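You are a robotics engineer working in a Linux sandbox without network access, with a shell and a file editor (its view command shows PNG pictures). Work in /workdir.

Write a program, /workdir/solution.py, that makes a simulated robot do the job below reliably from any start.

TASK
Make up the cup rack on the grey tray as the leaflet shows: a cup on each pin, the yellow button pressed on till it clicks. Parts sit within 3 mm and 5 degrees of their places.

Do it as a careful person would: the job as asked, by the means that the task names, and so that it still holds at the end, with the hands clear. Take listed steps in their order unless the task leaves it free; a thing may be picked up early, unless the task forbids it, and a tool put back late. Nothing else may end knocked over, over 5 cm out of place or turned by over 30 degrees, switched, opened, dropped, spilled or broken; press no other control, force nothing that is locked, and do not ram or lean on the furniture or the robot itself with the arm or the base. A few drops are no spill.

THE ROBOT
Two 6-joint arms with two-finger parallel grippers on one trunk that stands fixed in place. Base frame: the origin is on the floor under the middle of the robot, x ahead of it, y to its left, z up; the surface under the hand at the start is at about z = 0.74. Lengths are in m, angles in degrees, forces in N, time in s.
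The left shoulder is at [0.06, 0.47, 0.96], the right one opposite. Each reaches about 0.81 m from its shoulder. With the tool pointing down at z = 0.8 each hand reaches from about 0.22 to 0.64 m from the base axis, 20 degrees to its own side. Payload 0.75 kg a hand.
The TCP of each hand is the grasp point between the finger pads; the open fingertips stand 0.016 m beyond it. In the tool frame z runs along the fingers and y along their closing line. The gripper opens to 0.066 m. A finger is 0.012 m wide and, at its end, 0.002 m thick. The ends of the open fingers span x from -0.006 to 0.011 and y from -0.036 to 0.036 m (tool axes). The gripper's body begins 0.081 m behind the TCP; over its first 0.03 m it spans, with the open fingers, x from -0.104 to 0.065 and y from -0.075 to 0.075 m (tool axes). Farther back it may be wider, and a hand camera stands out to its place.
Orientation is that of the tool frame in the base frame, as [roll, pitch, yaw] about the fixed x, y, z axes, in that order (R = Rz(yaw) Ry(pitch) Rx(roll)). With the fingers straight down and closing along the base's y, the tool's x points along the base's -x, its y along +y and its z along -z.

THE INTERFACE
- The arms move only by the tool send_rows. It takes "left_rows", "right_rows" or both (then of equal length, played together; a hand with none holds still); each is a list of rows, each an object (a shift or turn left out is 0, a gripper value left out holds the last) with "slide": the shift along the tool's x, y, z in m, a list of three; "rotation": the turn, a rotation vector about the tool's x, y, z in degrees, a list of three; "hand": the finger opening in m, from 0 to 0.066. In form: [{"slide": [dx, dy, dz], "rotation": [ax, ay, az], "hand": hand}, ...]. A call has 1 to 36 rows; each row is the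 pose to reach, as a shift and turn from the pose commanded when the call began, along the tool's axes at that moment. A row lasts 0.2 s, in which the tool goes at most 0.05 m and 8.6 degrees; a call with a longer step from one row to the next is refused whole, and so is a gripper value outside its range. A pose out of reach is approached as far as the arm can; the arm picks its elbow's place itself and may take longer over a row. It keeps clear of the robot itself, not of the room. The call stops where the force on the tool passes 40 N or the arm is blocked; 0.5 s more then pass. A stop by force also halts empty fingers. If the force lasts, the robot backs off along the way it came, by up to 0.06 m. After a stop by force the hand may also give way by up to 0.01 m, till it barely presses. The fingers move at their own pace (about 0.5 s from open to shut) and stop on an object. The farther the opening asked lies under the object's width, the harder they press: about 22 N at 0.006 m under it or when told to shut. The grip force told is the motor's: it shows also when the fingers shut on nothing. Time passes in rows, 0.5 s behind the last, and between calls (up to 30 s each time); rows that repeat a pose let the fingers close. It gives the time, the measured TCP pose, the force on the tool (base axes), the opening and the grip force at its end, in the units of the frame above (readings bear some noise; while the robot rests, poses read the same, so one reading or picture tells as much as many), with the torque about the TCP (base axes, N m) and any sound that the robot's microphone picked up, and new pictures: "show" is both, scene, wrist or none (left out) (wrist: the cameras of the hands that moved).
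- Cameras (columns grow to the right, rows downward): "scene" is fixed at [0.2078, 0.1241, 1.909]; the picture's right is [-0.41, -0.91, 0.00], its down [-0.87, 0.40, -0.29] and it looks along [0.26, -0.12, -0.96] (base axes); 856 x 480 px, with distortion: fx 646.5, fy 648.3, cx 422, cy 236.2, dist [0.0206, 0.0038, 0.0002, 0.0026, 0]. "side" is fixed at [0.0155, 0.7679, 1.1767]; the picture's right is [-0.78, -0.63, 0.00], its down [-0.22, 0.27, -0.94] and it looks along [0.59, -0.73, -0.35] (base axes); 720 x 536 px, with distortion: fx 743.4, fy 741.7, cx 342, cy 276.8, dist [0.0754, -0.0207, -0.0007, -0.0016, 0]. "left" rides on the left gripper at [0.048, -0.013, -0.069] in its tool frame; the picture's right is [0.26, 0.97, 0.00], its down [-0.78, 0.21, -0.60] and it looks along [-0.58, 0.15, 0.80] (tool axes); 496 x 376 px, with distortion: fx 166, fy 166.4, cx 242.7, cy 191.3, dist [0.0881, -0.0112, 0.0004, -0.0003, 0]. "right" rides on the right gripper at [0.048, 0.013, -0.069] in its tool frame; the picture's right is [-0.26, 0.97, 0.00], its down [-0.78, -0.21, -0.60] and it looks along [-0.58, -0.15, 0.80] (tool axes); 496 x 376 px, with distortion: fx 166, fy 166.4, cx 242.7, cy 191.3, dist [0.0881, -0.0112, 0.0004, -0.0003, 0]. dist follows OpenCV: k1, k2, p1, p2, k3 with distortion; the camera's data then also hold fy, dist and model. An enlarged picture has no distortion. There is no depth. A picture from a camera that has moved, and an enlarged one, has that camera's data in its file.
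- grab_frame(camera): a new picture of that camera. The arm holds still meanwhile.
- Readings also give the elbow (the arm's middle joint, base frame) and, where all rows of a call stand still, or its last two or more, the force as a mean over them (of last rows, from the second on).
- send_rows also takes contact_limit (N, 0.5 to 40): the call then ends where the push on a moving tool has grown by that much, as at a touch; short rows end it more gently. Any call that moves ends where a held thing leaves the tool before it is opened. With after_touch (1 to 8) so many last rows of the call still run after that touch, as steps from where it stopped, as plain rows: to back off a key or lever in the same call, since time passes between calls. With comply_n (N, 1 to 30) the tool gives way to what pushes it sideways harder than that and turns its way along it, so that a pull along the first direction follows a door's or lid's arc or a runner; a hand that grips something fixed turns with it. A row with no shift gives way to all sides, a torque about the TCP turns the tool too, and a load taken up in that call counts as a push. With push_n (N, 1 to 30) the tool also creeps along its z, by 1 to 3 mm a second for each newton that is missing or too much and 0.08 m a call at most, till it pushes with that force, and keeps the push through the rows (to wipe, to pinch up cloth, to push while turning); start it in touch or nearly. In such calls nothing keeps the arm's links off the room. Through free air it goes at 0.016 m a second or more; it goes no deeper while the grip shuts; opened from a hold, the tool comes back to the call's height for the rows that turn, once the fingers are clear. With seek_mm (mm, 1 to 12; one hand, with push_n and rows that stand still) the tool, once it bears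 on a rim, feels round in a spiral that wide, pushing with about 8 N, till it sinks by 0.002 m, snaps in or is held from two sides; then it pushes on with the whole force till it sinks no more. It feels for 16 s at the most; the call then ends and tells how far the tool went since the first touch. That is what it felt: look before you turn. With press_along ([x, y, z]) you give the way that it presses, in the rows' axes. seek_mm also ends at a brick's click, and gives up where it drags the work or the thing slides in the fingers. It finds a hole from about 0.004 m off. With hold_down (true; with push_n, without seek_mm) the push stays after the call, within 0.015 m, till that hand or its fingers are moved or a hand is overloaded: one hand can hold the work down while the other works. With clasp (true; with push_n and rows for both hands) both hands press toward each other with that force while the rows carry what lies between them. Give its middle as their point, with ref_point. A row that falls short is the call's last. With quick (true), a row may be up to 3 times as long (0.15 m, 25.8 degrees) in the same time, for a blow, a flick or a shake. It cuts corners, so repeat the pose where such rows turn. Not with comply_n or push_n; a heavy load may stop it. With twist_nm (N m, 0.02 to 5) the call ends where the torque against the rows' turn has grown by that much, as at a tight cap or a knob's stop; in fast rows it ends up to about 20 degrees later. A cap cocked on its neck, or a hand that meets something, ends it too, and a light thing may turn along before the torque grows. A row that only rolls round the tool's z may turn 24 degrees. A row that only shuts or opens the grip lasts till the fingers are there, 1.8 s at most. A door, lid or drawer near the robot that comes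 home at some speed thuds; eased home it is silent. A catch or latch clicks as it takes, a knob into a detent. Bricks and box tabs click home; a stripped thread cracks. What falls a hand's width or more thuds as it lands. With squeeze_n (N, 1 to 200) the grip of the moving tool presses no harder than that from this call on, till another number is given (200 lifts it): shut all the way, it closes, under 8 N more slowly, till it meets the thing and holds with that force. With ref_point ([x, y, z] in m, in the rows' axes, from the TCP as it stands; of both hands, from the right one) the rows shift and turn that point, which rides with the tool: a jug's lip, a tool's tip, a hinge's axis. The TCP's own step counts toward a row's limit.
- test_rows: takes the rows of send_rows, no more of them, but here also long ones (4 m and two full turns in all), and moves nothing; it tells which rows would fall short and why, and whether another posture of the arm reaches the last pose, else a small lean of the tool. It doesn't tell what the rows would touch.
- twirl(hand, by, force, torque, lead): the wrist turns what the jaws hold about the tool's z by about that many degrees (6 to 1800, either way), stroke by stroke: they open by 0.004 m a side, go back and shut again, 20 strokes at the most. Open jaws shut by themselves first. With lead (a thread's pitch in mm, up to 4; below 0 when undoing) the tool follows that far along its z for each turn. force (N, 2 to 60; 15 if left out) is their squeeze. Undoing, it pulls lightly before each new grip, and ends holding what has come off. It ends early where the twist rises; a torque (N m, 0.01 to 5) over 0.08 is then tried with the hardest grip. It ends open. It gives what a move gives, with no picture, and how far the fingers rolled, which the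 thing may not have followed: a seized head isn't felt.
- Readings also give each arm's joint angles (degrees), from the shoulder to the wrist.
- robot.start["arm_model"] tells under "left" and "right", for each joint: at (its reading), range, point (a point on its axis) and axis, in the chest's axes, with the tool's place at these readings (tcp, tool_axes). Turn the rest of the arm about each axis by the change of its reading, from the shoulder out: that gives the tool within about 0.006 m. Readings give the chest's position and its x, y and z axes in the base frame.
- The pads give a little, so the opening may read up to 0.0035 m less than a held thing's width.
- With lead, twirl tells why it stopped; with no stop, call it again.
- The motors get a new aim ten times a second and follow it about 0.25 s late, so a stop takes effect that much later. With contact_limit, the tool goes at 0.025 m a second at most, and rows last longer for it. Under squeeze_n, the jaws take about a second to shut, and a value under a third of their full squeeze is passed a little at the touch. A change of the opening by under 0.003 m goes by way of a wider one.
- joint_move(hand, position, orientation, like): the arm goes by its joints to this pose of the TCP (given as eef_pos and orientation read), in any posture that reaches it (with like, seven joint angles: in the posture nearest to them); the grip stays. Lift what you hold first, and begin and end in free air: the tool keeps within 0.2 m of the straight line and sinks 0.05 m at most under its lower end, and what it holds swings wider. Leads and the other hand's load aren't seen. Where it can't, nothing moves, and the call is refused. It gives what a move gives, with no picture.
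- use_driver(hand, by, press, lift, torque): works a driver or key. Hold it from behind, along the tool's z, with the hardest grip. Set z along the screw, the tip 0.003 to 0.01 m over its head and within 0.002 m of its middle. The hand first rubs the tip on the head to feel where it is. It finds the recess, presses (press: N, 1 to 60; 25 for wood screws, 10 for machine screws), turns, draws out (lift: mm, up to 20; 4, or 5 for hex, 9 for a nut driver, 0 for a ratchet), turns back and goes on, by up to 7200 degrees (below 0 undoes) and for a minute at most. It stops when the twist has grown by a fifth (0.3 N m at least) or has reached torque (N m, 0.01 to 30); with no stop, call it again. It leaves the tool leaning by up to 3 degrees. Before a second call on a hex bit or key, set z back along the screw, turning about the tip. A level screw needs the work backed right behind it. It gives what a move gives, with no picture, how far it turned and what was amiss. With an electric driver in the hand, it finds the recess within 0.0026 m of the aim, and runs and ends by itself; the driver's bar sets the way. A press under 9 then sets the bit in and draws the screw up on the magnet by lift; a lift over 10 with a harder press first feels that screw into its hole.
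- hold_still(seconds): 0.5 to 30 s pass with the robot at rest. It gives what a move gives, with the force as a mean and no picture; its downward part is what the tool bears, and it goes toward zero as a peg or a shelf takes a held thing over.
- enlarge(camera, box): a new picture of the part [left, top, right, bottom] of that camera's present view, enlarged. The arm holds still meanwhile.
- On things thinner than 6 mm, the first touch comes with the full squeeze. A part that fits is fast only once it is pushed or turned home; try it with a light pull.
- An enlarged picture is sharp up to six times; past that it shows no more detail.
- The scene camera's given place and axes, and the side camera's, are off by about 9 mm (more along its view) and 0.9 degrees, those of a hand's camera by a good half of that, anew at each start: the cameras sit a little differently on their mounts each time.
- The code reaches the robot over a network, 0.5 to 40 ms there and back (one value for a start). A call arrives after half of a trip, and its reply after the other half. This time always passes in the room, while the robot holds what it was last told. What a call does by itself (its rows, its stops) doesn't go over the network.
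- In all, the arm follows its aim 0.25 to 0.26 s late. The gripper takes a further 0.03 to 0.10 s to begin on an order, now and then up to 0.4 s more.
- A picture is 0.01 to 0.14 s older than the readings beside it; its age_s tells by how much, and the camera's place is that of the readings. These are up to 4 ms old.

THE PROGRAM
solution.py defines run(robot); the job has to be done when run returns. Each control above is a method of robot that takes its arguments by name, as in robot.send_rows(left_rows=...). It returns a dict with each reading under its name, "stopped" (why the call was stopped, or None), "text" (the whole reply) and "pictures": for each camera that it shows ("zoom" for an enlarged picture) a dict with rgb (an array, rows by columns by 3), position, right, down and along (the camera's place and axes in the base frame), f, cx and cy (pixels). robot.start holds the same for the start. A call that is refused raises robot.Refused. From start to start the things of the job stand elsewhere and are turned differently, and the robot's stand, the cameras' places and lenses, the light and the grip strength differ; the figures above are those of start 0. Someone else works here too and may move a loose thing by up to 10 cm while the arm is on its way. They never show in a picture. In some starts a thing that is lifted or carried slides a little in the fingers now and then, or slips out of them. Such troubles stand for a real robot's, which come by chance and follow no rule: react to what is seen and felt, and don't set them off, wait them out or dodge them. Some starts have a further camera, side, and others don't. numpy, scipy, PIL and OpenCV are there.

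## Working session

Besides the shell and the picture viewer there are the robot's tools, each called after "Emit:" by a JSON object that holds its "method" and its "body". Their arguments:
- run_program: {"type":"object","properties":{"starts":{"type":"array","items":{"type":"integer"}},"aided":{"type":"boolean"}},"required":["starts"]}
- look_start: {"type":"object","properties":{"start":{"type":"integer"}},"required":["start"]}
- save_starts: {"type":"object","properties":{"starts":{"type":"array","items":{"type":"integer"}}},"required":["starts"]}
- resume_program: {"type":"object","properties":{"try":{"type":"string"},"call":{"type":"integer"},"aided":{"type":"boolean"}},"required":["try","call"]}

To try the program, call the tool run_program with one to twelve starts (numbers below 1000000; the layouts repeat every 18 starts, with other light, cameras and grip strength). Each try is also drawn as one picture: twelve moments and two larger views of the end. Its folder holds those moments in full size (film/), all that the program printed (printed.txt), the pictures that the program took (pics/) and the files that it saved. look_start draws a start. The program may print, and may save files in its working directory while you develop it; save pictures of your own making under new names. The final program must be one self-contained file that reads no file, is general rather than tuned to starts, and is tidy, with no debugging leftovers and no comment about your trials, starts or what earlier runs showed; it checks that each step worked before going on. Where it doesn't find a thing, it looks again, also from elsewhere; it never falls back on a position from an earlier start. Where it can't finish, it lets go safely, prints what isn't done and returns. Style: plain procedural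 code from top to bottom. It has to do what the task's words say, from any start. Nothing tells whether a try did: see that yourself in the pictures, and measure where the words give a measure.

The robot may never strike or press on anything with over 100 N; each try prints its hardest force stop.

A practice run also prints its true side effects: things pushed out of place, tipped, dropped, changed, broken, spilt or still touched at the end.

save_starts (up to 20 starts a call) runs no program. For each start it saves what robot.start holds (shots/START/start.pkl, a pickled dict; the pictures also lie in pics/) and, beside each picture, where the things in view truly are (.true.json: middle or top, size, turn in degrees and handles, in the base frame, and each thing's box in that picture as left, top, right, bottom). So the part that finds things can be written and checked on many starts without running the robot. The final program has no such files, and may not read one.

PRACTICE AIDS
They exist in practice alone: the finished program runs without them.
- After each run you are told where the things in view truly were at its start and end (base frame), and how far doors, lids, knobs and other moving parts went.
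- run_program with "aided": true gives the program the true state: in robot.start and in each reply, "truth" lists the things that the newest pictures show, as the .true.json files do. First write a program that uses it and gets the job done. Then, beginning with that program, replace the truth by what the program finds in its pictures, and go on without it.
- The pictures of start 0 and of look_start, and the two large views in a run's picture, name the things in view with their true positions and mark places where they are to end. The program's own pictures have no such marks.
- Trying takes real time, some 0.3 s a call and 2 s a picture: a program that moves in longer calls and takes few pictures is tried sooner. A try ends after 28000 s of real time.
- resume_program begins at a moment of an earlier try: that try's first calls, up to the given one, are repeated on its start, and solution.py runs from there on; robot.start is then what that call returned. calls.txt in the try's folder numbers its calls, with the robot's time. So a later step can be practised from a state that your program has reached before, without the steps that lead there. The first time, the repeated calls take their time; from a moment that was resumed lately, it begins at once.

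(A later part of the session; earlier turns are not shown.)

```bash
cd /workdir && cat src/d_arms.py src/e_look.py
```

```text
# ---------------------------------------------------------------- the arms
# A hand is not quite where it is read. For each arm a Kalman filter learns, from the hand's own
# pictures, 24 numbers: the room's shift, six joint offsets, the hand's shift, and a local rest.
# The joints also trail their aims, by a learnt amount that depends on the way that they last moved.

SHOULDER = {"left": np.array([0.06, 0.47, 0.96]), "right": np.array([0.06, -0.47, 0.96])}
UPPER_ARM, FOREARM, HAND_LENGTH, CRANK = 0.30594, 0.3, 0.1997, 11.31
LOWEST = np.array([-150, -75, 23, -150, 12, -165])
HIGHEST = np.array([150, 67.5, 165, 150, 121, 165])
PLAY = np.array([0.22, 0.75, 0.33, 0.15, 0.22, 0.3])
GIVE = np.array([1.3, 0.23, 0.3, 1.6, 1.8, 3.0])
MIDDLE = pose((0.5, 0, TABLE))
LOCAL = slack(1.5, 0.35)
OPEN = 0.066
READING = {}
ARMS = {}


def arm_chain(hand, joints):
    """The elbow, the wrist and the tool's pose for joint angles."""
    swing, lift, bend, *wrist_angles = np.moveaxis(joints, -1, 0)
    elbow = SHOULDER[hand] + UPPER_ARM * turn("ZY", swing, lift + CRANK)[..., 2]
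    forearm = turn("ZY", swing, lift + bend)
    wrist = elbow + FOREARM * forearm[..., 2]
    axes = forearm @ turn("ZYZ", *wrist_angles)
    return elbow, wrist, pose(wrist + HAND_LENGTH * axes[..., 2], axes)


def arm_joints(hand, frame):
    """The joint angles for a tool's pose; beyond reach the elbow comes out straight."""
    wrist = frame[..., :3, 3] - HAND_LENGTH * frame[..., :3, 2] - SHOULDER[hand]
    swing = np.degrees(np.arctan2(wrist[..., 1], wrist[..., 0]))
    bend = np.arccos(np.clip((length(wrist) ** 2 - UPPER_ARM ** 2 - FOREARM ** 2) / (2 * UPPER_ARM * FOREARM), -1, 1))
    upper = np.degrees(np.arctan2(length(wrist[..., :2]), wrist[..., 2])
                       - np.arctan2(FOREARM * np.sin(bend), UPPER_ARM + FOREARM * np.cos(bend)))
    rest = turn("ZY", swing, upper + np.degrees(bend)).swapaxes(-1, -2) @ frame[..., :3, :3]
    wrist_angles = np.degrees([np.arctan2(rest[..., 1, 2], rest[..., 0, 2]), np.arccos(np.clip(rest[..., 2, 2], -1, 1)),
                               np.arctan2(rest[..., 2, 1], -rest[..., 2, 0])])
    return np.stack([swing, upper - CRANK, np.degrees(bend) + CRANK, *wrist_angles], -1)


def error_parts(errors):
    return (MIDDLE @ twist(errors[..., :6]) @ inverse(MIDDLE), errors[..., 6:12],
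            twist(errors[..., 12:18] + errors[..., 18:]))


def true_pose(hand, joints, errors=None):
    room, offsets, mount = error_parts(ARMS[hand]["errors"] if errors is None else errors)
    return room @ arm_chain(hand, joints + offsets)[2] @ mount


def joints_for(hand, frame):
    """What the joints have to read for the hand to be truly at a pose."""
    room, offsets, mount = error_parts(ARMS[hand]["errors"])
    return arm_joints(hand, inverse(room) @ frame @ inverse(mount)) - offsets


def leeway(hand, joints):
    """How many degrees the joints are from the nearest limit, or from a stretched elbow."""
    room = np.minimum(joints - LOWEST, HIGHEST - joints).min(-1)
    return np.minimum(room, joints[..., 2] + ARMS[hand]["errors"][8] - LOWEST[2])


def sensitivity(hand, joints):
    """How the hand's pose changes with each of the 24 errors."""
    moved = true_pose(hand, joints, ARMS[hand]["errors"] + 1e-4 * np.eye(24))
    return untwist(inverse(true_pose(hand, joints)) @ moved).T / 1e-4


def hand_slack(hand, doubt):
    rates = sensitivity(hand, ARMS[hand]["joints"])
    return rates @ doubt @ rates.T


def learn(hand, seen, left):
    """Takes in that the hand was seen at a pose, with that slack left."""
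    arm = ARMS[hand]
    before = hand_slack(hand, arm["doubt"])
    gain = arm["doubt"] @ sensitivity(hand, arm["joints"]).T @ np.linalg.inv(before)
    for _ in range(3):
        arm["errors"] = arm["errors"] + gain @ untwist(inverse(true_pose(hand, arm["joints"])) @ seen)
    arm["doubt"] = arm["doubt"] - gain @ (before - left) @ gain.T
    BODIES[hand]["pose"] = true_pose(hand, arm["joints"])


def loosen(hand, share):
    """Forgets a share of the local error, as the arm moves on or its load changes."""
    arm = ARMS[hand]
    keep = np.r_[np.ones(18), np.full(6, 1 - share)]
    arm["errors"] = arm["errors"] * keep
    arm["doubt"] = arm["doubt"] * np.outer(keep, keep) + block_diag(np.zeros((18, 18)), (1 - (1 - share) ** 2) * LOCAL)


def read_pose(hand):
    return pose(READING[hand + "_eef_pos"], turn("xyz", *READING[hand + "_orientation"]))


def take(reply):
    """Notes the readings of a reply."""
    READING.update({"heard": ""}, **reply)
    for hand, arm in ARMS.items():
        joints = arm_joints(hand, read_pose(hand))
        loosen(hand, 1 - np.exp(-np.abs(joints - arm["joints"]).max() / 25))
        arm["joints"] = joints
        BODIES[hand]["pose"] = true_pose(hand, joints)
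        for finger, side in (("+", 1), ("-", -1)):
            BODIES[hand + finger]["pose"] = pose((0, side * READING[hand + "_grip_width"] / 2, 0))
    return reply


def set_up_arms(robot):
    READING.update(robot.start)
    for hand in HANDS:
        frame = read_pose(hand)
        ARMS[hand] = {"joints": arm_joints(hand, frame), "aim": frame, "errors": np.zeros(24), "holds": None, "bears": 0,
                      "lag": np.array([0, 0.55, 0, 0, 0.22, 0]), "way": np.zeros(6),
                      "doubt": block_diag(slack((12, 12, 3), (0.3, 0.3, 0.8)), np.diag([1, 4, 6, 9, 9, 9]),
                                          slack(1.5, 0.6), LOCAL)}
        add_body(hand, hand, frame)
        add_body(hand + " camera", None, inverse(frame) @ camera_pose(robot.start["pictures"][hand]), hand)
        for finger in "+-":
            add_body(hand + finger, "finger" + finger, pose(), hand)
        rates = sensitivity(hand, np.array([0, 30, 70, 0, 60, 0]))[:3] * (np.arange(24) // 6 == 1)
        doubt = ARMS[hand]["doubt"]
        doubt -= doubt @ rates.T @ np.linalg.solve(rates @ doubt @ rates.T + (9 * MM) ** 2 * np.eye(3), rates @ doubt)
        ARMS[hand]["first doubt"] = doubt
    take(robot.start)


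def sag(hand, joints):
    """How far the joints give way under the weight that the hand is to bear; below zero it presses down."""
    heights = arm_chain(hand, joints + 0.01 * np.eye(7, 6))[2][:, 2, 3]
    return GIVE * ARMS[hand]["bears"] * (heights[6] - heights[:6]) / np.radians(0.01)


def aim_for(hand, joints, way):
    """What the joints have to aim at to come to rest at some angles, each moving its own way."""
    give = sag(hand, joints)
    return joints - ARMS[hand]["lag"] + way * (PLAY + 0.33 * np.abs(give)) - 1.1 * give


def send(robot, hand, aims, width=None, **options):
    """Plays the aims as rows; tells whether they all ran."""
    arm = ARMS[hand]
    for first in range(0, len(aims), 36):
        part = aims[first:first + 36]
        rows = [{"slide": step[:3].tolist(), "rotation": np.degrees(step[3:]).tolist()}
                for step in untwist(inverse(arm["aim"]) @ part)]
        if width is not None:
            rows = [dict(row, hand=float(np.clip(width, 0, OPEN))) for row in rows]
        reply = take(robot.send_rows(**{hand + "_rows": rows}, **options))
        arm["aim"] = part[-1]
        if reply["stopped"]:
            arm["way"] = np.eye(6)[1]
            arm["aim"] = arm_chain(hand, aim_for(hand, arm["joints"], arm["way"]))[2]
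            return False
    return True


def follow(robot, hand, path, pace=0.04, width=None, free=True, **options):
    """Goes through a list of joint angles; `free` says that the hand ends in free air.

    A shoulder stalls if it is to lift a heavy load fast, so it is given only a small angle a row then.
    """
    arm = ARMS[hand]
    climb, pace = (0.5, min(pace, 0.025)) if arm["bears"] > 1 else (2.5, pace)
    here, way, aims = arm["joints"], arm["way"], []
    aimed = arm_joints(hand, arm["aim"])
    for joints in path:
        way_before, way = way, np.where(np.abs(joints - here) > 0.04, np.sign(joints - here), way)
        for stop, stride in [(here, 0.03)] * bool((way != way_before)[1:3].any()) + [(joints, pace)]:
            goal = aim_for(hand, stop, way)
            ends = arm_chain(hand, np.linspace(aimed, goal, 21))[2]
            sizes = untwist(inverse(ends[:-1]) @ ends[1:])
            count = 20 * max(length(sizes[:, :3]).max() / stride, length(sizes[:, 3:]).max() / min(0.13, 4 * stride))
            count = max(count, (aimed[1] - goal[1]) / climb)
            aims += list(arm_chain(hand, np.linspace(aimed, goal, int(count) + 2)[1:])[2])
            aimed = goal
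        here = joints
    before = arm["joints"]
    if not send(robot, hand, np.array(aims + aims[-1:] * (1 + (len(aims) > 12))), width, **options):
        return False
    arm["way"] = way
    short = arm["joints"] - here
    if arm["bears"] > 3 and short[1] > 0.9:
        arm["way"] = np.r_[way[0], 0, way[2:]]
        send(robot, hand, arm_chain(hand, np.linspace(aimed, aim_for(hand, arm["joints"], arm["way"]), 5)[1:])[2])
        return False
    if free:
        arm["lag"] = arm["lag"] + np.where(np.abs(arm["joints"] - before) > 0.3, 0.7, 0.5) * short
    return True


def straight(hand, start, goal, spacing):
    """Joint angles along the straight line between two poses of the hand."""
    step = untwist(inverse(start) @ goal)
    count = int(max(length(step[:3]) / spacing, length(step[3:]) / 0.07)) + 1
    return joints_for(hand, start @ twist(np.linspace(0, 1, count + 1)[1:, None] * step))


def glide(robot, hand, goal, pace=0.015, **options):
    return follow(robot, hand, straight(hand, where(hand), goal, max(0.8 * pace, 0.008)), pace, **options)


def set_grip(robot, hand, width, **options):
    send(robot, hand, np.array([ARMS[hand]["aim"]] * 2), width, **options)
    return READING[hand + "_grip_width"]


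def tool_axes(azimuth, lean, roll=0):
    """The fingers point down, leaning toward the azimuth, with the camera underneath."""
    return turn("ZXY", azimuth, roll, 180 - np.asarray(lean))


def bearing(hand, place):
    return heading(np.asarray(place) - SHOULDER[hand])


# ---------------------------------------------------------------- looking with a hand's camera

def zoomed(robot, camera, view, points, least=2.0, most=3.0):
    """An enlarged view of the part of a view in which the given points of the room lie."""
    pixels = project(view, carry(inverse(where(view["camera"])), points))
    pixels = np.clip(pixels, 0, view["size"])
    half = view["size"] / np.clip((view["size"] / (np.ptp(pixels, axis=0) + 16)).min(), least, most) / 2
    middle = np.clip((pixels.min(0) + pixels.max(0)) / 2, half, view["size"] - half)
    corners = [int(round(value)) for value in (*(middle - half), *(middle + half))]
    return make_view(take(robot.enlarge(camera=camera, box=corners))["pictures"]["zoom"], view["camera"])


def hand_views(robot, hand, points=None):
    views = [make_view(take(robot.grab_frame(camera=hand))["pictures"][hand], hand + " camera")]
    if points is not None:
        views.append(zoomed(robot, hand, views[0], points))
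    return views


def fit_camera_to_fingers(view, hand):
    """Finds how the camera sits on the hand from the outline of the open fingers."""
    fingers = [hand + "+", hand + "-"]
    view = dict(view, image=np.maximum(view["image"], np.percentile(view["image"], 24, axis=(0, 1)).astype(np.float32)))
    return overall(locate([view], fingers, {hand + " camera": slack(4.5, 0.4)}, 0.93, 4, 10000)[0])


def lost(name):
    return where(name)[2, 3] < 0


def standing():
    """The things whose place is known, that are not part of the robot and not in a hand."""
    return [name for name in BODIES if BODIES[name]["kind"] in SHAPES and lineage(name)[-1] not in HANDS and not lost(name)]


def in_sight(view):
    """The parts that a view should show well enough to go by, each with the slack that it has."""
    slacks = {}
    for name in standing():
        if name not in ("leaflet", "stand") and samples(view, name)[:, 15].sum() > 6:
            give = 0.3 if BODIES[name]["parent"] else 0.8 if name == "tray" else 1.5
            slacks[name] = slack((give, give, 0), (0, 0, 0.3 * give))
    return slacks


def sight(hand, views, stray=None, spread=None):
    """Finds the hand's true pose among the things around it; a stray one may be off by `spread`.

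    Gives how well each thing matched, or nothing where the hand wasn't found.
    """
    arm, slacks = ARMS[hand], in_sight(views[0])
    if sum(samples(views[0], name)[:, 15].sum() for name in slacks) < 70:
        return {}
    before = {name: BODIES[name]["pose"] for name in [hand, *slacks]}
    if stray in slacks:
        slacks[stray] = spread
    for doubt in (arm["doubt"], arm["doubt"] + arm["first doubt"]):
        free = {hand: hand_slack(hand, doubt) + slack(0.3, 0.08), **slacks}
        wide = np.trace(free[hand][:3, :3]) > (9 * MM) ** 2
        matches, left = locate(views, list(slacks), free, *((0.85, 4, 16000) if wide else (0.7, 2, 3000)), stray)
        worst = min(matches, key=lambda name: matches[name][1] - 0.3 * (name == stray))
        rest = {name: match for name, match in matches.items() if name != worst}
        if overall(matches) > 0.6 or overall(rest) > 0.68 and sum(shown for shown, _ in rest.values()) > 60:
            arm["doubt"] = doubt
            learn(hand, where(hand), left + slack(0.2, 0.05))
            if matches[worst][1] < 0.45:
                BODIES[worst]["pose"] = before[worst]
            return matches
        for name in before:
            BODIES[name]["pose"] = before[name]
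    return {}
```

```bash
cd /workdir && cat src/g_plan.py
```

```text
# ---------------------------------------------------------------- keeping clear, and choosing grips

def skin(solids, spacing):
    """Points all over the faces of some solids."""
    points = []
    for part in solids:
        for triangle in part["corners"][ConvexHull(part["corners"]).simplices]:
            count = int(2 * length(triangle - np.roll(triangle, 1, 0)).max() / spacing) + 1
            mix = [(a, b, count - a - b) for a in range(count + 1) for b in range(count + 1 - a)]
            points.append(np.array(mix) / count @ triangle)
    points = np.vstack([part["corners"] for part in solids] + points)
    return points[np.unique(np.round(points / spacing), axis=0, return_index=True)[1]]


SKINS = {kind: skin(SHAPES[kind]["solids"], (14 if kind in HANDS else 8) * MM)
         for kind in ("left", "right", "finger+", "finger-", "bar", "pin", "cup", "button")}


def gap(points, spare=(), reach=0.05):
    """For each set of points, how far it is from the nearest standing thing."""
    flat = points.reshape(-1, 3).astype(np.float32)
    least = np.minimum(4 * (flat[:, 2] - TABLE), reach)
    low = np.flatnonzero(flat[:, 2] < TABLE + 0.33)
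    x, y, z = flat[low].T.copy()
    for name in standing():
        if name in spare:
            continue
        frame, solids = where(name), SHAPES[BODIES[name]["kind"]]["solids"]
        corners = carry(frame, np.vstack([part["corners"] for part in solids]))
        start, end = corners.min(0) - reach, corners.max(0) + reach
        near = low[(z < end[2]) & (x > start[0]) & (x < end[0]) & (y > start[1]) & (y < end[1])]
        local = carry(inverse(frame), flat[near])
        for part in solids if len(near) else ():
            least[near] = np.minimum(least[near], (local @ part["planes"][:, :3].T + part["planes"][:, 3]).max(1))
    return least.reshape(points.shape[:-1]).min(-1)


def clearance(hand, joints, width, spare=()):
    """For each set of joint angles, the room that arm, hand and load have; the fingers may touch `spare`."""
    frames = true_pose(hand, joints)
    elbow, wrist, _ = arm_chain(hand, joints)
    forearm = np.linspace(elbow, wrist, 10).swapaxes(0, 1)
    near = [SKINS["finger+"] + (0, width / 2, 0), SKINS["finger-"] - (0, width / 2, 0)]
    load = ARMS[hand]["holds"]
    if load:
        near.append(carry(BODIES[load]["pose"], SKINS[BODIES[load]["kind"]]))
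    return np.minimum.reduce([gap(carry(frames, np.vstack(near)), spare), gap(carry(frames, SKINS[hand])) - 4 * MM,
                              gap(forearm, reach=0.09) - 0.045])


def leg_costs(hand, starts, ends, width, count):
    """What straight moves of the joints cost, by their length and by how near they come to things."""
    joints = np.linspace(starts, ends, count)
    frames = true_pose(hand, joints.reshape(-1, 6)).reshape(count, -1, 4, 4)
    room = clearance(hand, joints.reshape(-1, 6), width).reshape(count, -1)
    load = ARMS[hand]["holds"]
    lowest = (frames @ BODIES[load]["pose"] if load else frames)[..., 2, 3]
    toll = 1 + 12 * np.clip(1 - room / 0.035, 0, 2) ** 2 + 3 * np.clip((TABLE + 0.13 - lowest) / 0.05, 0, 1)
    steps = length(np.diff(frames[..., :3, 3], axis=0)) + 0.001 * np.abs(ends - starts).max(-1) / count
    least = np.minimum(np.minimum(room[0], room[-1]) - 2 * MM, 8 * MM)
    return (steps * (toll[1:] + toll[:-1]) / 2).sum(0) + 100 * (room.min(0) < least) + 100 * (room[-1] < -2 * MM)


def ways_out(hand, joints, width):
    """The cheapest few stops above and behind a pose, with what it costs to get there."""
    frame = true_pose(hand, joints)
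    inward = unit((SHOULDER[hand] - frame[:3, 3]) * (1, 1, 0))
    shifts = [up * UP + back * inward + side * np.cross(UP, inward) for up in (0, 0.035, 0.075, 0.115, 0.16, 0.2)
              for back, side in ((0, 0), (0.03, 0), (0.07, 0), (0.13, 0), (0.06, 0.06), (0.06, -0.06))]
    stops = joints_for(hand, shifted(frame, np.array(shifts)))
    stops = np.vstack([joints, stops[leeway(hand, stops) > 0]])
    return stops, leg_costs(hand, np.broadcast_to(joints, stops.shape), stops, width, 9)


def travel(robot, hand, goal, width=None):
    """Takes the hand to a pose by a way that keeps clear of everything known."""
    opening = READING[hand + "_grip_width"] if width is None else max(width, READING[hand + "_grip_width"])
    start, end = ARMS[hand]["joints"], joints_for(hand, goal)
    (outs, out_costs), (ins, in_costs) = ways_out(hand, start, opening), ways_out(hand, end, opening)
    first, second = np.indices((len(outs), len(ins))).reshape(2, -1)
    known = out_costs[first] + in_costs[second]
    places = [true_pose(hand, stops)[:, :3, 3] for stops in (outs, ins)]
    span = length(places[0][first] - places[1][second])
    lower = np.minimum(places[0][first, 2], places[1][second, 2])
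    tried = np.unique(np.concatenate([np.argsort(known + span - liking * lower)[:6] for liking in (0, 2, 4, 8, 30)]))
    costs = known[tried] + leg_costs(hand, outs[first[tried]], ins[second[tried]], opening, 24)
    best = tried[costs.argmin()]
    if costs.min() > 100:
        return False
    return follow(robot, hand, [outs[first[best]], ins[second[best]], end], width=width)


def park(robot, hand):
    side = np.sign(SHOULDER[hand][1])
    goal = pose(SHOULDER[hand] + (0.09, 0.3 * side, 0.11), tool_axes(73 * side, 10))
    return length(where(hand)[:3, 3] - goal[:3, 3]) < 0.05 or travel(robot, hand, goal, OPEN)


# For each kind of part: its width, its height, the heights at which it may be held (the best
# first) and the opening to come to it with, all in mm, and its weight in N.
PARTS = {"bar": {"width": 40, "top": 18, "holds": (10,), "opening": 56, "weight": 6.5},
         "button": {"width": 26, "top": 16, "holds": (10,), "opening": 46, "weight": 0},
         "pin": {"width": 16, "top": 143, "holds": (100, 112, 88, 122), "opening": 36, "weight": 0.6},
         "cup": {"width": 40, "top": 88, "holds": (76, 56), "opening": 58, "weight": 0.3}}
PADS = {"bar": 15, "button": 13, "pin": 9, "cup": 9}


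def pad(kind):
    """The point between the fingers that is brought to a part's axis."""
    return pose(np.array([3.4, 0, PADS[kind]]) * MM)


def grip_pose(kind, axes, height, along=0):
    """The hand's pose in the frame of a part."""
    return pose(np.stack(np.broadcast_arrays(0, along, height), -1) * MM, axes) @ inverse(pad(kind))


def stand_off(kind, height):
    """The hand's step back along its fingers to where it is well clear of a part."""
    return pose((0, 0, -(PARTS[kind]["top"] - height + 38) * MM))


def reach_costs(hand, frames):
    joints = joints_for(hand, frames)
    room = leeway(hand, joints)
    return np.where(room > 0, 3 * np.exp(-room / 4) + np.clip(np.abs(joints[..., 3]) - 30, 0, None) / 40, np.inf)


def station_costs(hand, kind, frames, height, rise, spare, most=6):
    """What it costs to have the hand at each pose, with the way in along the fingers and the way up."""
    ways = np.stack([frames, frames @ stand_off(kind, height), raised(frames, rise)])
    costs = reach_costs(hand, ways).max(0)
    order = np.argsort(costs)
    chosen = order[np.isfinite(costs[order])][:most]
    out = np.full(len(frames), np.inf)
    if len(chosen):
        ways = np.concatenate([ways, [frames @ twist(untwist(stand_off(kind, height)) / 2)]])[:, chosen]
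        room = clearance(hand, joints_for(hand, ways).reshape(-1, 6), PARTS[kind]["opening"] * MM, spare)
        room = room.reshape(4, -1).min(0)
        out[chosen] = np.where(room > 1.5 * MM, costs[chosen] + 6 * np.exp(-room / (5 * MM)), np.inf)
    return out


def round_station(hand, name, place, rise, lean, height):
    """The best azimuth, and its cost, for holding a round part at a place."""
    kind = BODIES[name]["kind"]
    offsets = np.array([0, 10, -10, 20, -20, 32, -32, 45, -45, 60, -60, 78, -78])
    azimuths = bearing(hand, place) + offsets
    frames = pose(place) @ grip_pose(kind, tool_axes(azimuths, lean), height)
    before = dict(BODIES[name])
    attach(name, None, pose(place))
    costs = station_costs(hand, kind, frames, height, rise, [name], len(offsets)) + np.abs(offsets) / 100
    BODIES[name].update(before)
    return costs.min(), azimuths[costs.argmin()]


def plan_round(name, place, rise, hands=HANDS, origin=None):
    """The cheapest way for one hand to take a round part and set it at a place, coming down by `rise`."""
    kind = BODIES[name]["kind"]
    origin = where(name)[:3, 3] if origin is None else origin
    best = {"cost": np.inf}
    options = [(abs(lean - 20) / 25 + max(lean - 33, 0) / 4 + 0.4 * rank, lean, height)
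               for lean in (5, 12, 20, 27, 33, 39, 45) for rank, height in enumerate(PARTS[kind]["holds"])]
    for cost, lean, height in sorted(options):
        for hand in hands:
            if cost > best["cost"] - 0.3 or max(length((end - SHOULDER[hand])[:2]) for end in (origin, place)) \
                    > 0.61 + 0.21 * np.sin(np.radians(lean)):
                continue
            put_cost, put_azimuth = round_station(hand, name, place, rise, lean, height)
            if cost + put_cost < best["cost"]:
                take_cost, take_azimuth = round_station(hand, name, origin, 0.03, lean, height)
                if cost + put_cost + take_cost < best["cost"]:
                    best = {"cost": cost + put_cost + take_cost, "hand": hand, "name": name, "height": height,
                            "grip": grip_pose(kind, tool_axes(take_azimuth, lean), height),
                            "turn": put_azimuth - take_azimuth}
    return best


# At long reach the bar is as much as a shoulder can raise. So the hand may close on it a little
# askew, and it tips the bar onto its near edge, which brings the arm in, before it takes the weight.

SIDES, LEANS = (values.ravel() for values in np.meshgrid((90, -90), (10, 20, 28, 35, 40, 45)))
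SKEWS, ROLLS = (values.ravel() for values in np.meshgrid((-4, 0, 4), np.arange(-12, 13, 4)))
TIPS = np.arange(-36, 37, 6)
BAR_HOLDS = grip_pose("bar", tool_axes(SIDES, LEANS), np.full(len(LEANS), 10))
BAR_GRIPS = pose(10 * MM * UP, turn("zy", SKEWS, ROLLS)) @ pose(-10 * MM * UP) @ BAR_HOLDS[:, None]
BAR_EDGES = np.sign(TIPS)[:, None] * (20 * MM, 0, 0)
BAR_TIPS = pose(BAR_EDGES, turn("y", TIPS)) @ pose(-BAR_EDGES)
HOLD_COSTS = np.abs(LEANS - 20) / 25 + np.clip(LEANS - 35, 0, None) / 5
GRIP_COSTS = SKEWS ** 2 / 16 + ROLLS ** 2 / 50
TIP_COSTS = TIPS ** 2 / 900


def strain_costs(hand, frames):
    """What it costs to bear the bar at each pose, by its moment and the arm's about the shoulder."""
    elbow, wrist, tool = arm_chain(hand, joints_for(hand, frames))
    moment = sum(weight * length((point - SHOULDER[hand])[..., :2])
                 for weight, point in ((8.5, elbow), (7.9, wrist), (11, tool[..., :3, 3])))
    return reach_costs(hand, frames) + np.exp((moment - 13.1) / 0.35)


def rough_bar_costs(hand, origins, goal):
    """For each origin and hold, what carrying the bar would cost with nothing in the way."""
    origins = origins[..., None, None, :, :]
    return (HOLD_COSTS + strain_costs(hand, raised(goal, 0.035) @ BAR_HOLDS)
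            + (GRIP_COSTS + reach_costs(hand, origins @ BAR_GRIPS)).min(-1)
            + (TIP_COSTS + strain_costs(hand, origins @ BAR_TIPS @ BAR_HOLDS[:, None])).min(-1))


def bar_station(hand, frame, grips, rise):
    before = dict(BODIES["bar"])
    attach("bar", None, frame)
    costs = station_costs(hand, "bar", frame @ grips, 10, rise, ["bar"], 8)
    BODIES["bar"].update(before)
    return costs


def plan_bar(origin, goal):
    """The cheapest way for one hand to carry the bar from one pose to another."""
    best = {"cost": np.inf}
    options = [(cost, hand, k) for hand in HANDS for k, cost in enumerate(rough_bar_costs(hand, origin, goal))]
    for cost, hand, k in sorted(options)[:6]:
        if cost >= best["cost"]:
            break
        hold, tipped = BAR_HOLDS[k], origin @ BAR_TIPS @ BAR_HOLDS[k]
        room = clearance(hand, joints_for(hand, tipped), 0.04, ["bar"])
        tips = np.where(room > 2 * MM, TIP_COSTS + strain_costs(hand, tipped) + 6 * np.exp(-room / (5 * MM)), np.inf)
        grips = GRIP_COSTS + bar_station(hand, origin, BAR_GRIPS[k], 0)
        cost = (HOLD_COSTS[k] + tips.min() + grips.min() + strain_costs(hand, raised(goal, 0.035) @ hold)
                + bar_station(hand, goal, hold[None], 0.035)[0])
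        if cost < best["cost"]:
            best = {"cost": cost, "hand": hand, "name": "bar", "height": 10, "turn": 0, "hold": hold,
                    "grip": BAR_GRIPS[k, grips.argmin()], "tip": BAR_TIPS[tips.argmin()]}
    return best


def plan_hook(origin, end):
    """The cheapest way to have the corners of the open fingertips in two of the bar's holes at both poses."""
    side, lean, along = (values.ravel() for values in np.meshgrid((0, 180), (15, 22, 28, 34, 40), (-105, -35, 35, 105)))
    grips = pose(np.c_[0 * along, along, 0 * along + 14] * MM, tool_axes(side, lean)) @ pose((-8.3 * MM, 0, -16 * MM))
    plans = []
    for hand in HANDS:
        costs = np.abs(lean - 22) / 25 + np.abs(along) / 70 + sum(bar_station(hand, frame, grips, 0) for frame in (origin, end))
        plans.append({"cost": costs.min(), "hand": hand, "name": "bar", "height": 10, "grip": grips[costs.argmin()]})
    return min(plans, key=lambda plan: plan["cost"])


def plan_slide(goal, limit):
    """Where to slide the bar, and how, so that it can be taken to its goal for less than the limit."""
    origin = where("bar")
    x, y, yaw = (values.ravel() for values in np.meshgrid(np.arange(-0.12, 0.05, 0.008), np.arange(-0.15, 0.16, 0.025),
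                                                         np.arange(-16, 17, 4)))
    steps = np.c_[x, y, np.zeros((len(x), 3)), np.radians(yaw)]
    ways = origin @ twist(np.linspace(0.25, 1, 4)[:, None, None] * steps)
    outline = SKINS["bar"][(np.abs(SKINS["bar"][:, 2] - 0.012) < 0.004)][::2]
    room = gap(carry(ways, outline), ["bar"])
    free = (room.min(0) > min(gap(carry(origin, outline)[None], ["bar"])[0] - MM, 9 * MM)) & (room[-1] > 11 * MM)
    ends, toll = ways[-1, free], (8 * np.hypot(x, y) + np.abs(yaw) / 16 + 3 * np.exp(-room[-1] / 0.008))[free]
    rough = toll + np.min([rough_bar_costs(hand, ends, goal).min(-1) for hand in HANDS], 0)
    best = {"cost": limit}
    for k in np.argsort(rough)[:25]:
        cost = toll[k] + plan_bar(ends[k], goal)["cost"] if rough[k] < best["cost"] else np.inf
        if cost < best["cost"]:
            plan = plan_hook(origin, ends[k])
            if np.isfinite(plan["cost"]):
                best = dict(plan, cost=cost, end=ends[k])
    return best
```

```bash
cd /workdir && cat src/h_handle.py src/i_survey.py
```

```text
# ---------------------------------------------------------------- taking and setting down

def corners_of(name, frame=None):
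    corners = np.vstack([part["corners"] for part in SHAPES[BODIES[name]["kind"]]["solids"]])
    return carry(where(name) if frame is None else frame, corners)


def miss(hand, goal, point):
    """How far a point of the hand is from where it would be with the hand at the goal."""
    return carry(where(hand), point) - carry(goal, point)


def steer(robot, hand, goal, point, within, height=2 * MM, tries=4):
    """Corrects the hand till a point of it is sideways within that distance of its goal."""
    for _ in range(tries):
        error = miss(hand, goal, point)
        if length(error[:2]) < within and abs(error[2]) < height:
            return True
        glide(robot, hand, raised(goal, error[2] * (abs(error[2]) < height)), 0.012)
    return length(miss(hand, goal, point)[:2]) < within


def upright_like(frame, yaw):
    return pose(frame[:3, 3], turn("z", yaw))


def holding(hand, kind):
    return abs(READING[hand + "_grip_width"] / MM - PARTS[kind]["width"] - 1) < 6


def see_load(hand, views, wide=False):
    """Finds how the held part lies in the fingers."""
    name = ARMS[hand]["holds"]
    kind = BODIES[name]["kind"]
    spread = slack((6, 1, 6), (4, 12, 4)) if wide else slack((2, 0.6, 2), (1.5, 4, 1.5))
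    before = BODIES[name]["pose"]
    share = overall(locate(views, [name], {name: slack_about(name, where(hand) @ pad(kind), spread)}, 0.72)[0])
    if share < 0.5:
        BODIES[name]["pose"] = before
    return share >= 0.5 or not wide and see_load(hand, views, True)


def see_part(robot, hand, name, give):
    """Looks at a standing part with a hand's camera; tells whether it is there."""
    bar = BODIES[name]["kind"] == "bar"
    views = hand_views(robot, hand, None if bar else corners_of(name))
    matches = sight(hand, views, {name: slack((give, give, 0), (0, 0, 0.4 * give * bar))})
    return name in matches and matches[name][1] > 0.5


def approach(robot, plan, opening):
    """Brings the open hand to its planned pose on a part, looking twice; tells whether the part is there."""
    hand, name, grip = plan["hand"], plan["name"], plan["grip"]
    kind = BODIES[name]["kind"]
    back, middle = stand_off(kind, plan["height"]), pad(kind)[:3, 3]
    attach(name, BODIES[name]["parent"], upright_like(where(name), heading(where(name)[:3, 0]) * (kind == "bar")))
    if not park(robot, HANDS[hand == "left"]) or not travel(robot, hand, where(name) @ grip @ back, opening):
        return False
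    if not see_part(robot, hand, name, 4):
        return False
    steer(robot, hand, where(name) @ grip @ twist(0.8 * untwist(back)), middle, 3 * MM, 4 * MM)
    glide(robot, hand, where(name) @ grip @ pose((0, 0, -11 * MM)))
    if not see_part(robot, hand, name, 1.5):
        glide(robot, hand, where(hand) @ back)
        return False
    steer(robot, hand, where(name) @ grip @ pose((0, 0, -6 * MM * ("end" in plan))), middle, 1.3 * MM, 1.5 * MM)
    return True


def pick(robot, plan):
    """Takes a part as planned and lifts it off its place; tells whether it is in the hand."""
    hand, name = plan["hand"], plan["name"]
    kind = BODIES[name]["kind"]
    if not approach(robot, plan, PARTS[kind]["opening"] * MM):
        return False
    resting = where(name)
    set_grip(robot, hand, 0)
    if holding(hand, kind):
        attach(name, hand)
        ARMS[hand]["holds"] = name
        start = where(hand)
        if kind == "bar":
            BODIES[name]["pose"], start = inverse(plan["hold"]), resting @ plan["tip"] @ plan["hold"]
            ARMS[hand]["bears"] = 2
            glide(robot, hand, start, free=False)
        ARMS[hand]["bears"] = PARTS[kind]["weight"]
        any(glide(robot, hand, raised(start, 0.032), 0.008) for _ in range(3))
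        if holding(hand, kind):
            return True
        attach(name, None, resting)
        ARMS[hand].update(holds=None, bears=0)
    set_grip(robot, hand, PARTS[kind]["opening"] * MM)
    glide(robot, hand, where(hand) @ stand_off(kind, plan["height"]))
    return False


def slide_bar(robot, plan):
    """Draws the bar over the table with the fingertips in two of its holes."""
    hand = plan["hand"]
    if not approach(robot, plan, OPEN):
        return False
    glide(robot, hand, where("bar") @ plan["grip"], 0.005, free=False)
    ARMS[hand]["bears"] = -4
    glide(robot, hand, where("bar") @ plan["grip"], 0.005, free=False)
    attach("bar", hand)
    glide(robot, hand, plan["end"] @ plan["grip"], 0.008, free=False)
    attach("bar", None, pose((*where("bar")[:2, 3], TABLE), turn("z", heading(where("bar")[:3, 0]))))
    ARMS[hand]["bears"] = 0
    glide(robot, hand, raised(where(hand), 0.015), 0.008, free=False)
    glide(robot, hand, where(hand) @ pose((0, 0, -0.035)))
    return see_part(robot, hand, "bar", 8)


def seat_pose(seat):
    parent, local = seat
    return local if parent is None else where(parent) @ local


def over_seat(hand, seat, yaw, height):
    """The hand's pose that has its load upright at a height over a seat."""
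    load = BODIES[ARMS[hand]["holds"]]
    frame = seat_pose(seat)
    return raised(frame if load["kind"] == "bar" else upright_like(frame, yaw), height) @ inverse(load["pose"])


def height_over(name, seat):
    return where(name)[2, 3] - seat_pose(seat)[2, 3]


def look_over(robot, hand, seat, depth):
    """Finds the held part in the hand and the hand over the seat."""
    name = ARMS[hand]["holds"]
    around = carry(seat_pose(seat), [(x, y, depth) for x in (-0.03, 0.03) for y in (-0.03, 0.03)])
    views = hand_views(robot, hand, None if BODIES[name]["kind"] == "bar" else np.vstack([around, where(name)[:3, 3]]))
    return see_load(hand, views) and bool(sight(hand, views))


def lower(robot, hand, seat, yaw, depth, within):
    """Brings the held part down into or onto its seat; tells whether it went in."""
    name = ARMS[hand]["holds"]
    for attempt in range(6):
        for height, allowed in ((12 * MM, 3 * within), (4 * MM, within)):
            if not holding(hand, BODIES[name]["kind"]):
                return False
            look_over(robot, hand, seat, depth)
            steer(robot, hand, over_seat(hand, seat, yaw, depth + height), BODIES[name]["pose"][:3, 3], allowed,
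                  max(height / 3, 2 * MM), 5)
        entry = max(depth - 11 * MM, -3 * MM)
        glide(robot, hand, over_seat(hand, seat, yaw, entry), 0.005, free=False)
        if height_over(name, seat) < max(depth - 5 * MM, 3 * MM):
            glide(robot, hand, over_seat(hand, seat, yaw, -3 * MM), 0.012, free=False)
            return True
        glide(robot, hand, over_seat(hand, seat, yaw, depth + 12 * MM), 0.008)
    return False


def let_go(robot, hand, seat, height):
    """Opens the fingers and backs off; the part is taken to lie at its seat."""
    name = ARMS[hand]["holds"]
    kind = BODIES[name]["kind"]
    if kind == "bar":
        ARMS[hand]["bears"] = 0
        glide(robot, hand, where(hand), 0.008, free=False)
    set_grip(robot, hand, (PARTS[kind]["opening"] - 3) * MM)
    ARMS[hand].update(holds=None, bears=0)
    attach(name, seat[0], seat_pose(seat))
    glide(robot, hand, where(hand) @ stand_off(kind, height), 0.012)


def put(robot, plan, seat, depth, within):
    hand, name = plan["hand"], plan["name"]
    yaw = heading(where(name)[:3, 0]) + plan["turn"]
    see_load(hand, hand_views(robot, hand))
    if not any(travel(robot, hand, over_seat(hand, seat, yaw, depth + 20 * MM)) for _ in range(4)):
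        return False
    return lower(robot, hand, seat, yaw, depth, within)


# ---------------------------------------------------------------- finding things on the table
# A thing whose place isn't known is kept far under the floor.

NOWHERE = pose((0, 0, -9))
CELL = 2.5 * MM
GRID = np.stack(np.meshgrid(np.arange(0.18, 0.84, CELL), np.arange(-0.8, 0.8, CELL), TABLE, indexing="xy"), -1)[:, :, 0]


def set_up_things(robot):
    add_body("scene camera", None, camera_pose(robot.start["pictures"]["scene"]))
    add_body("stand", "stand", pose(TABLE * UP))
    for name in ("tray", "leaflet", "bar", "block", "button"):
        add_body(name, name, NOWHERE)
    for number, socket in enumerate(SOCKETS, 1):
        add_body(f"pin {number}", "pin", pose(np.r_[socket, 13] * MM), "block")
        add_body(f"cup {number}", "cup", NOWHERE)


def from_above(view, height):
    """A view as it would look from straight above, for what lies at one height over the table."""
    if ("above", height) not in view:
        pixels = project(view, carry(inverse(where(view["camera"])), GRID + height * UP))
        view["above", height] = {"image": colours(view["image"], pixels), "valid": in_picture(view, pixels)}
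    return view["above", height]


def yellowness(rgb):
    return (rgb[..., :2].min(-1) - rgb[..., 2]) / (rgb.sum(-1) + 20)


def scan(view, kind, count):
    """The likeliest poses for a kind of thing that stands on the table, by its level top edges."""
    rows = SHAPES[kind]["edges"]
    rows = rows[(np.abs(rows[:, 5]) < 0.01) & (np.maximum(rows[:, 8], rows[:, 11]) > 0.9)]
    rows = rows[RANDOM.choice(len(rows), 80, p=rows[:, 15] / rows[:, 15].sum())]
    heights = np.round(rows[:, 2] / (8 * MM)) * 8 * MM
    border, maps = 80, {}
    for height in set(heights):
        flat = from_above(view, height)
        maps[height] = np.pad(edge_maps(flat, 1 + (kind not in ("cup", "button"))) * flat["valid"],
                              ((0, 0), (border, border), (border, border)))
    normals = np.cross(UP, rows[:, 3:6])
    signs = np.sign((normals * rows[:, 12:15]).sum(1).round(6))
    angles = np.arctan2(normals[:, 1], normals[:, 0]) + np.pi * (signs < 0)
    best, yaws = np.zeros(GRID.shape[:2], np.float32), np.zeros(GRID.shape[:2])
    for yaw in (0,) if kind in ("cup", "button") else range(-90, 90, 2):
        layers = np.round((angles + np.radians(yaw)) * 6 / np.pi).astype(int) % 12 + 12 * (signs == 0)
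        cells = np.round(rows[:, :3] @ turn("z", yaw).T / CELL).astype(int) + border
        score = np.zeros_like(best)
        for height, layer, (x, y, _) in zip(heights, layers, cells):
            score += maps[height][layer, y:y + len(best), x:x + best.shape[1]]
        best, yaws = np.maximum(best, score), np.where(score > best, yaw, yaws)
    if kind == "button":
        yellow = yellowness(from_above(view, heights[0])["image"])
        around = np.zeros((21, 21), np.uint8)
        cv2.circle(around, (10, 10), 10, 1)
        best *= cv2.erode(yellow, np.ones((5, 5))) > np.maximum(1.5 * cv2.dilate(yellow, around), 0.15)
    peaks = np.argwhere((best > 0) & (best == cv2.dilate(best, np.ones((11, 11)))))
    peaks = sorted(map(tuple, peaks), key=lambda peak: -best[peak])[:count]
    return [pose(GRID[peak], turn("z", yaws[peak])) for peak in peaks]


def is_pale(view, name):
    """Whether a cup's top is as white as it should be."""
    pixels = project(view, carry(inverse(where(view["camera"])) @ where(name), (15 * ring(12) + 88 * UP) * MM))
    rgb = np.median(colours(view["image"], pixels), 0)
    return rgb.min() > 0.55 * rgb.max()


def find(view, name, frames):
    """Tries a lost thing at each of some poses, and leaves it where it matches the view best, if well enough."""
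    kind, names = BODIES[name]["kind"], with_riders(name)
    camera = BODIES[view["camera"]]["pose"]
    planar = {name: slack((4, 4, 0), (0, 0, 2))}
    best, best_frame = 0.6, NOWHERE
    for frame in frames:
        attach(name, None, frame)
        if gap(raised(frame, 0.01)[None, None, :3, 3], names)[0] < 0.008:
            continue
        shown = fit([view], names, planar)[0][name][0]
        frame = where(name)
        share = overall(fit([view], names, {**planar, view["camera"]: slack((0, 0, 12), 0)}, (2, 1.5, 1.5))[0])
        BODIES[view["camera"]]["pose"] = camera
        if share > best and shown > (8 if kind in ("cup", "button") else 40) and (kind != "cup" or is_pale(view, name)):
            best, best_frame = share, frame
    attach(name, None, best_frame)


def find_lost(view):
    """Seeks every lost thing that has nothing to ride on."""
    for kind in ("tray", "leaflet", "block", "bar", "button", "cup"):
        names = [name for name in named(kind) if lost(name) and not BODIES[name]["parent"]]
        if names and kind != "leaflet":
            frames = scan(view, kind, 16 if kind == "cup" else 5)
            if kind in ("tray", "block"):
                frames += [frame @ pose(axes=turn("z", 180)) for frame in frames]
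            for name in names:
                find(view, name, frames)
        elif names and not lost("tray"):
            attach("leaflet", None, where("tray") @ pose((0.19, 0, 0)))
            find(view, "leaflet", search(view, names, "leaflet", slack((45, 90, 0), (0, 0, 4)), 4, 30000))
```

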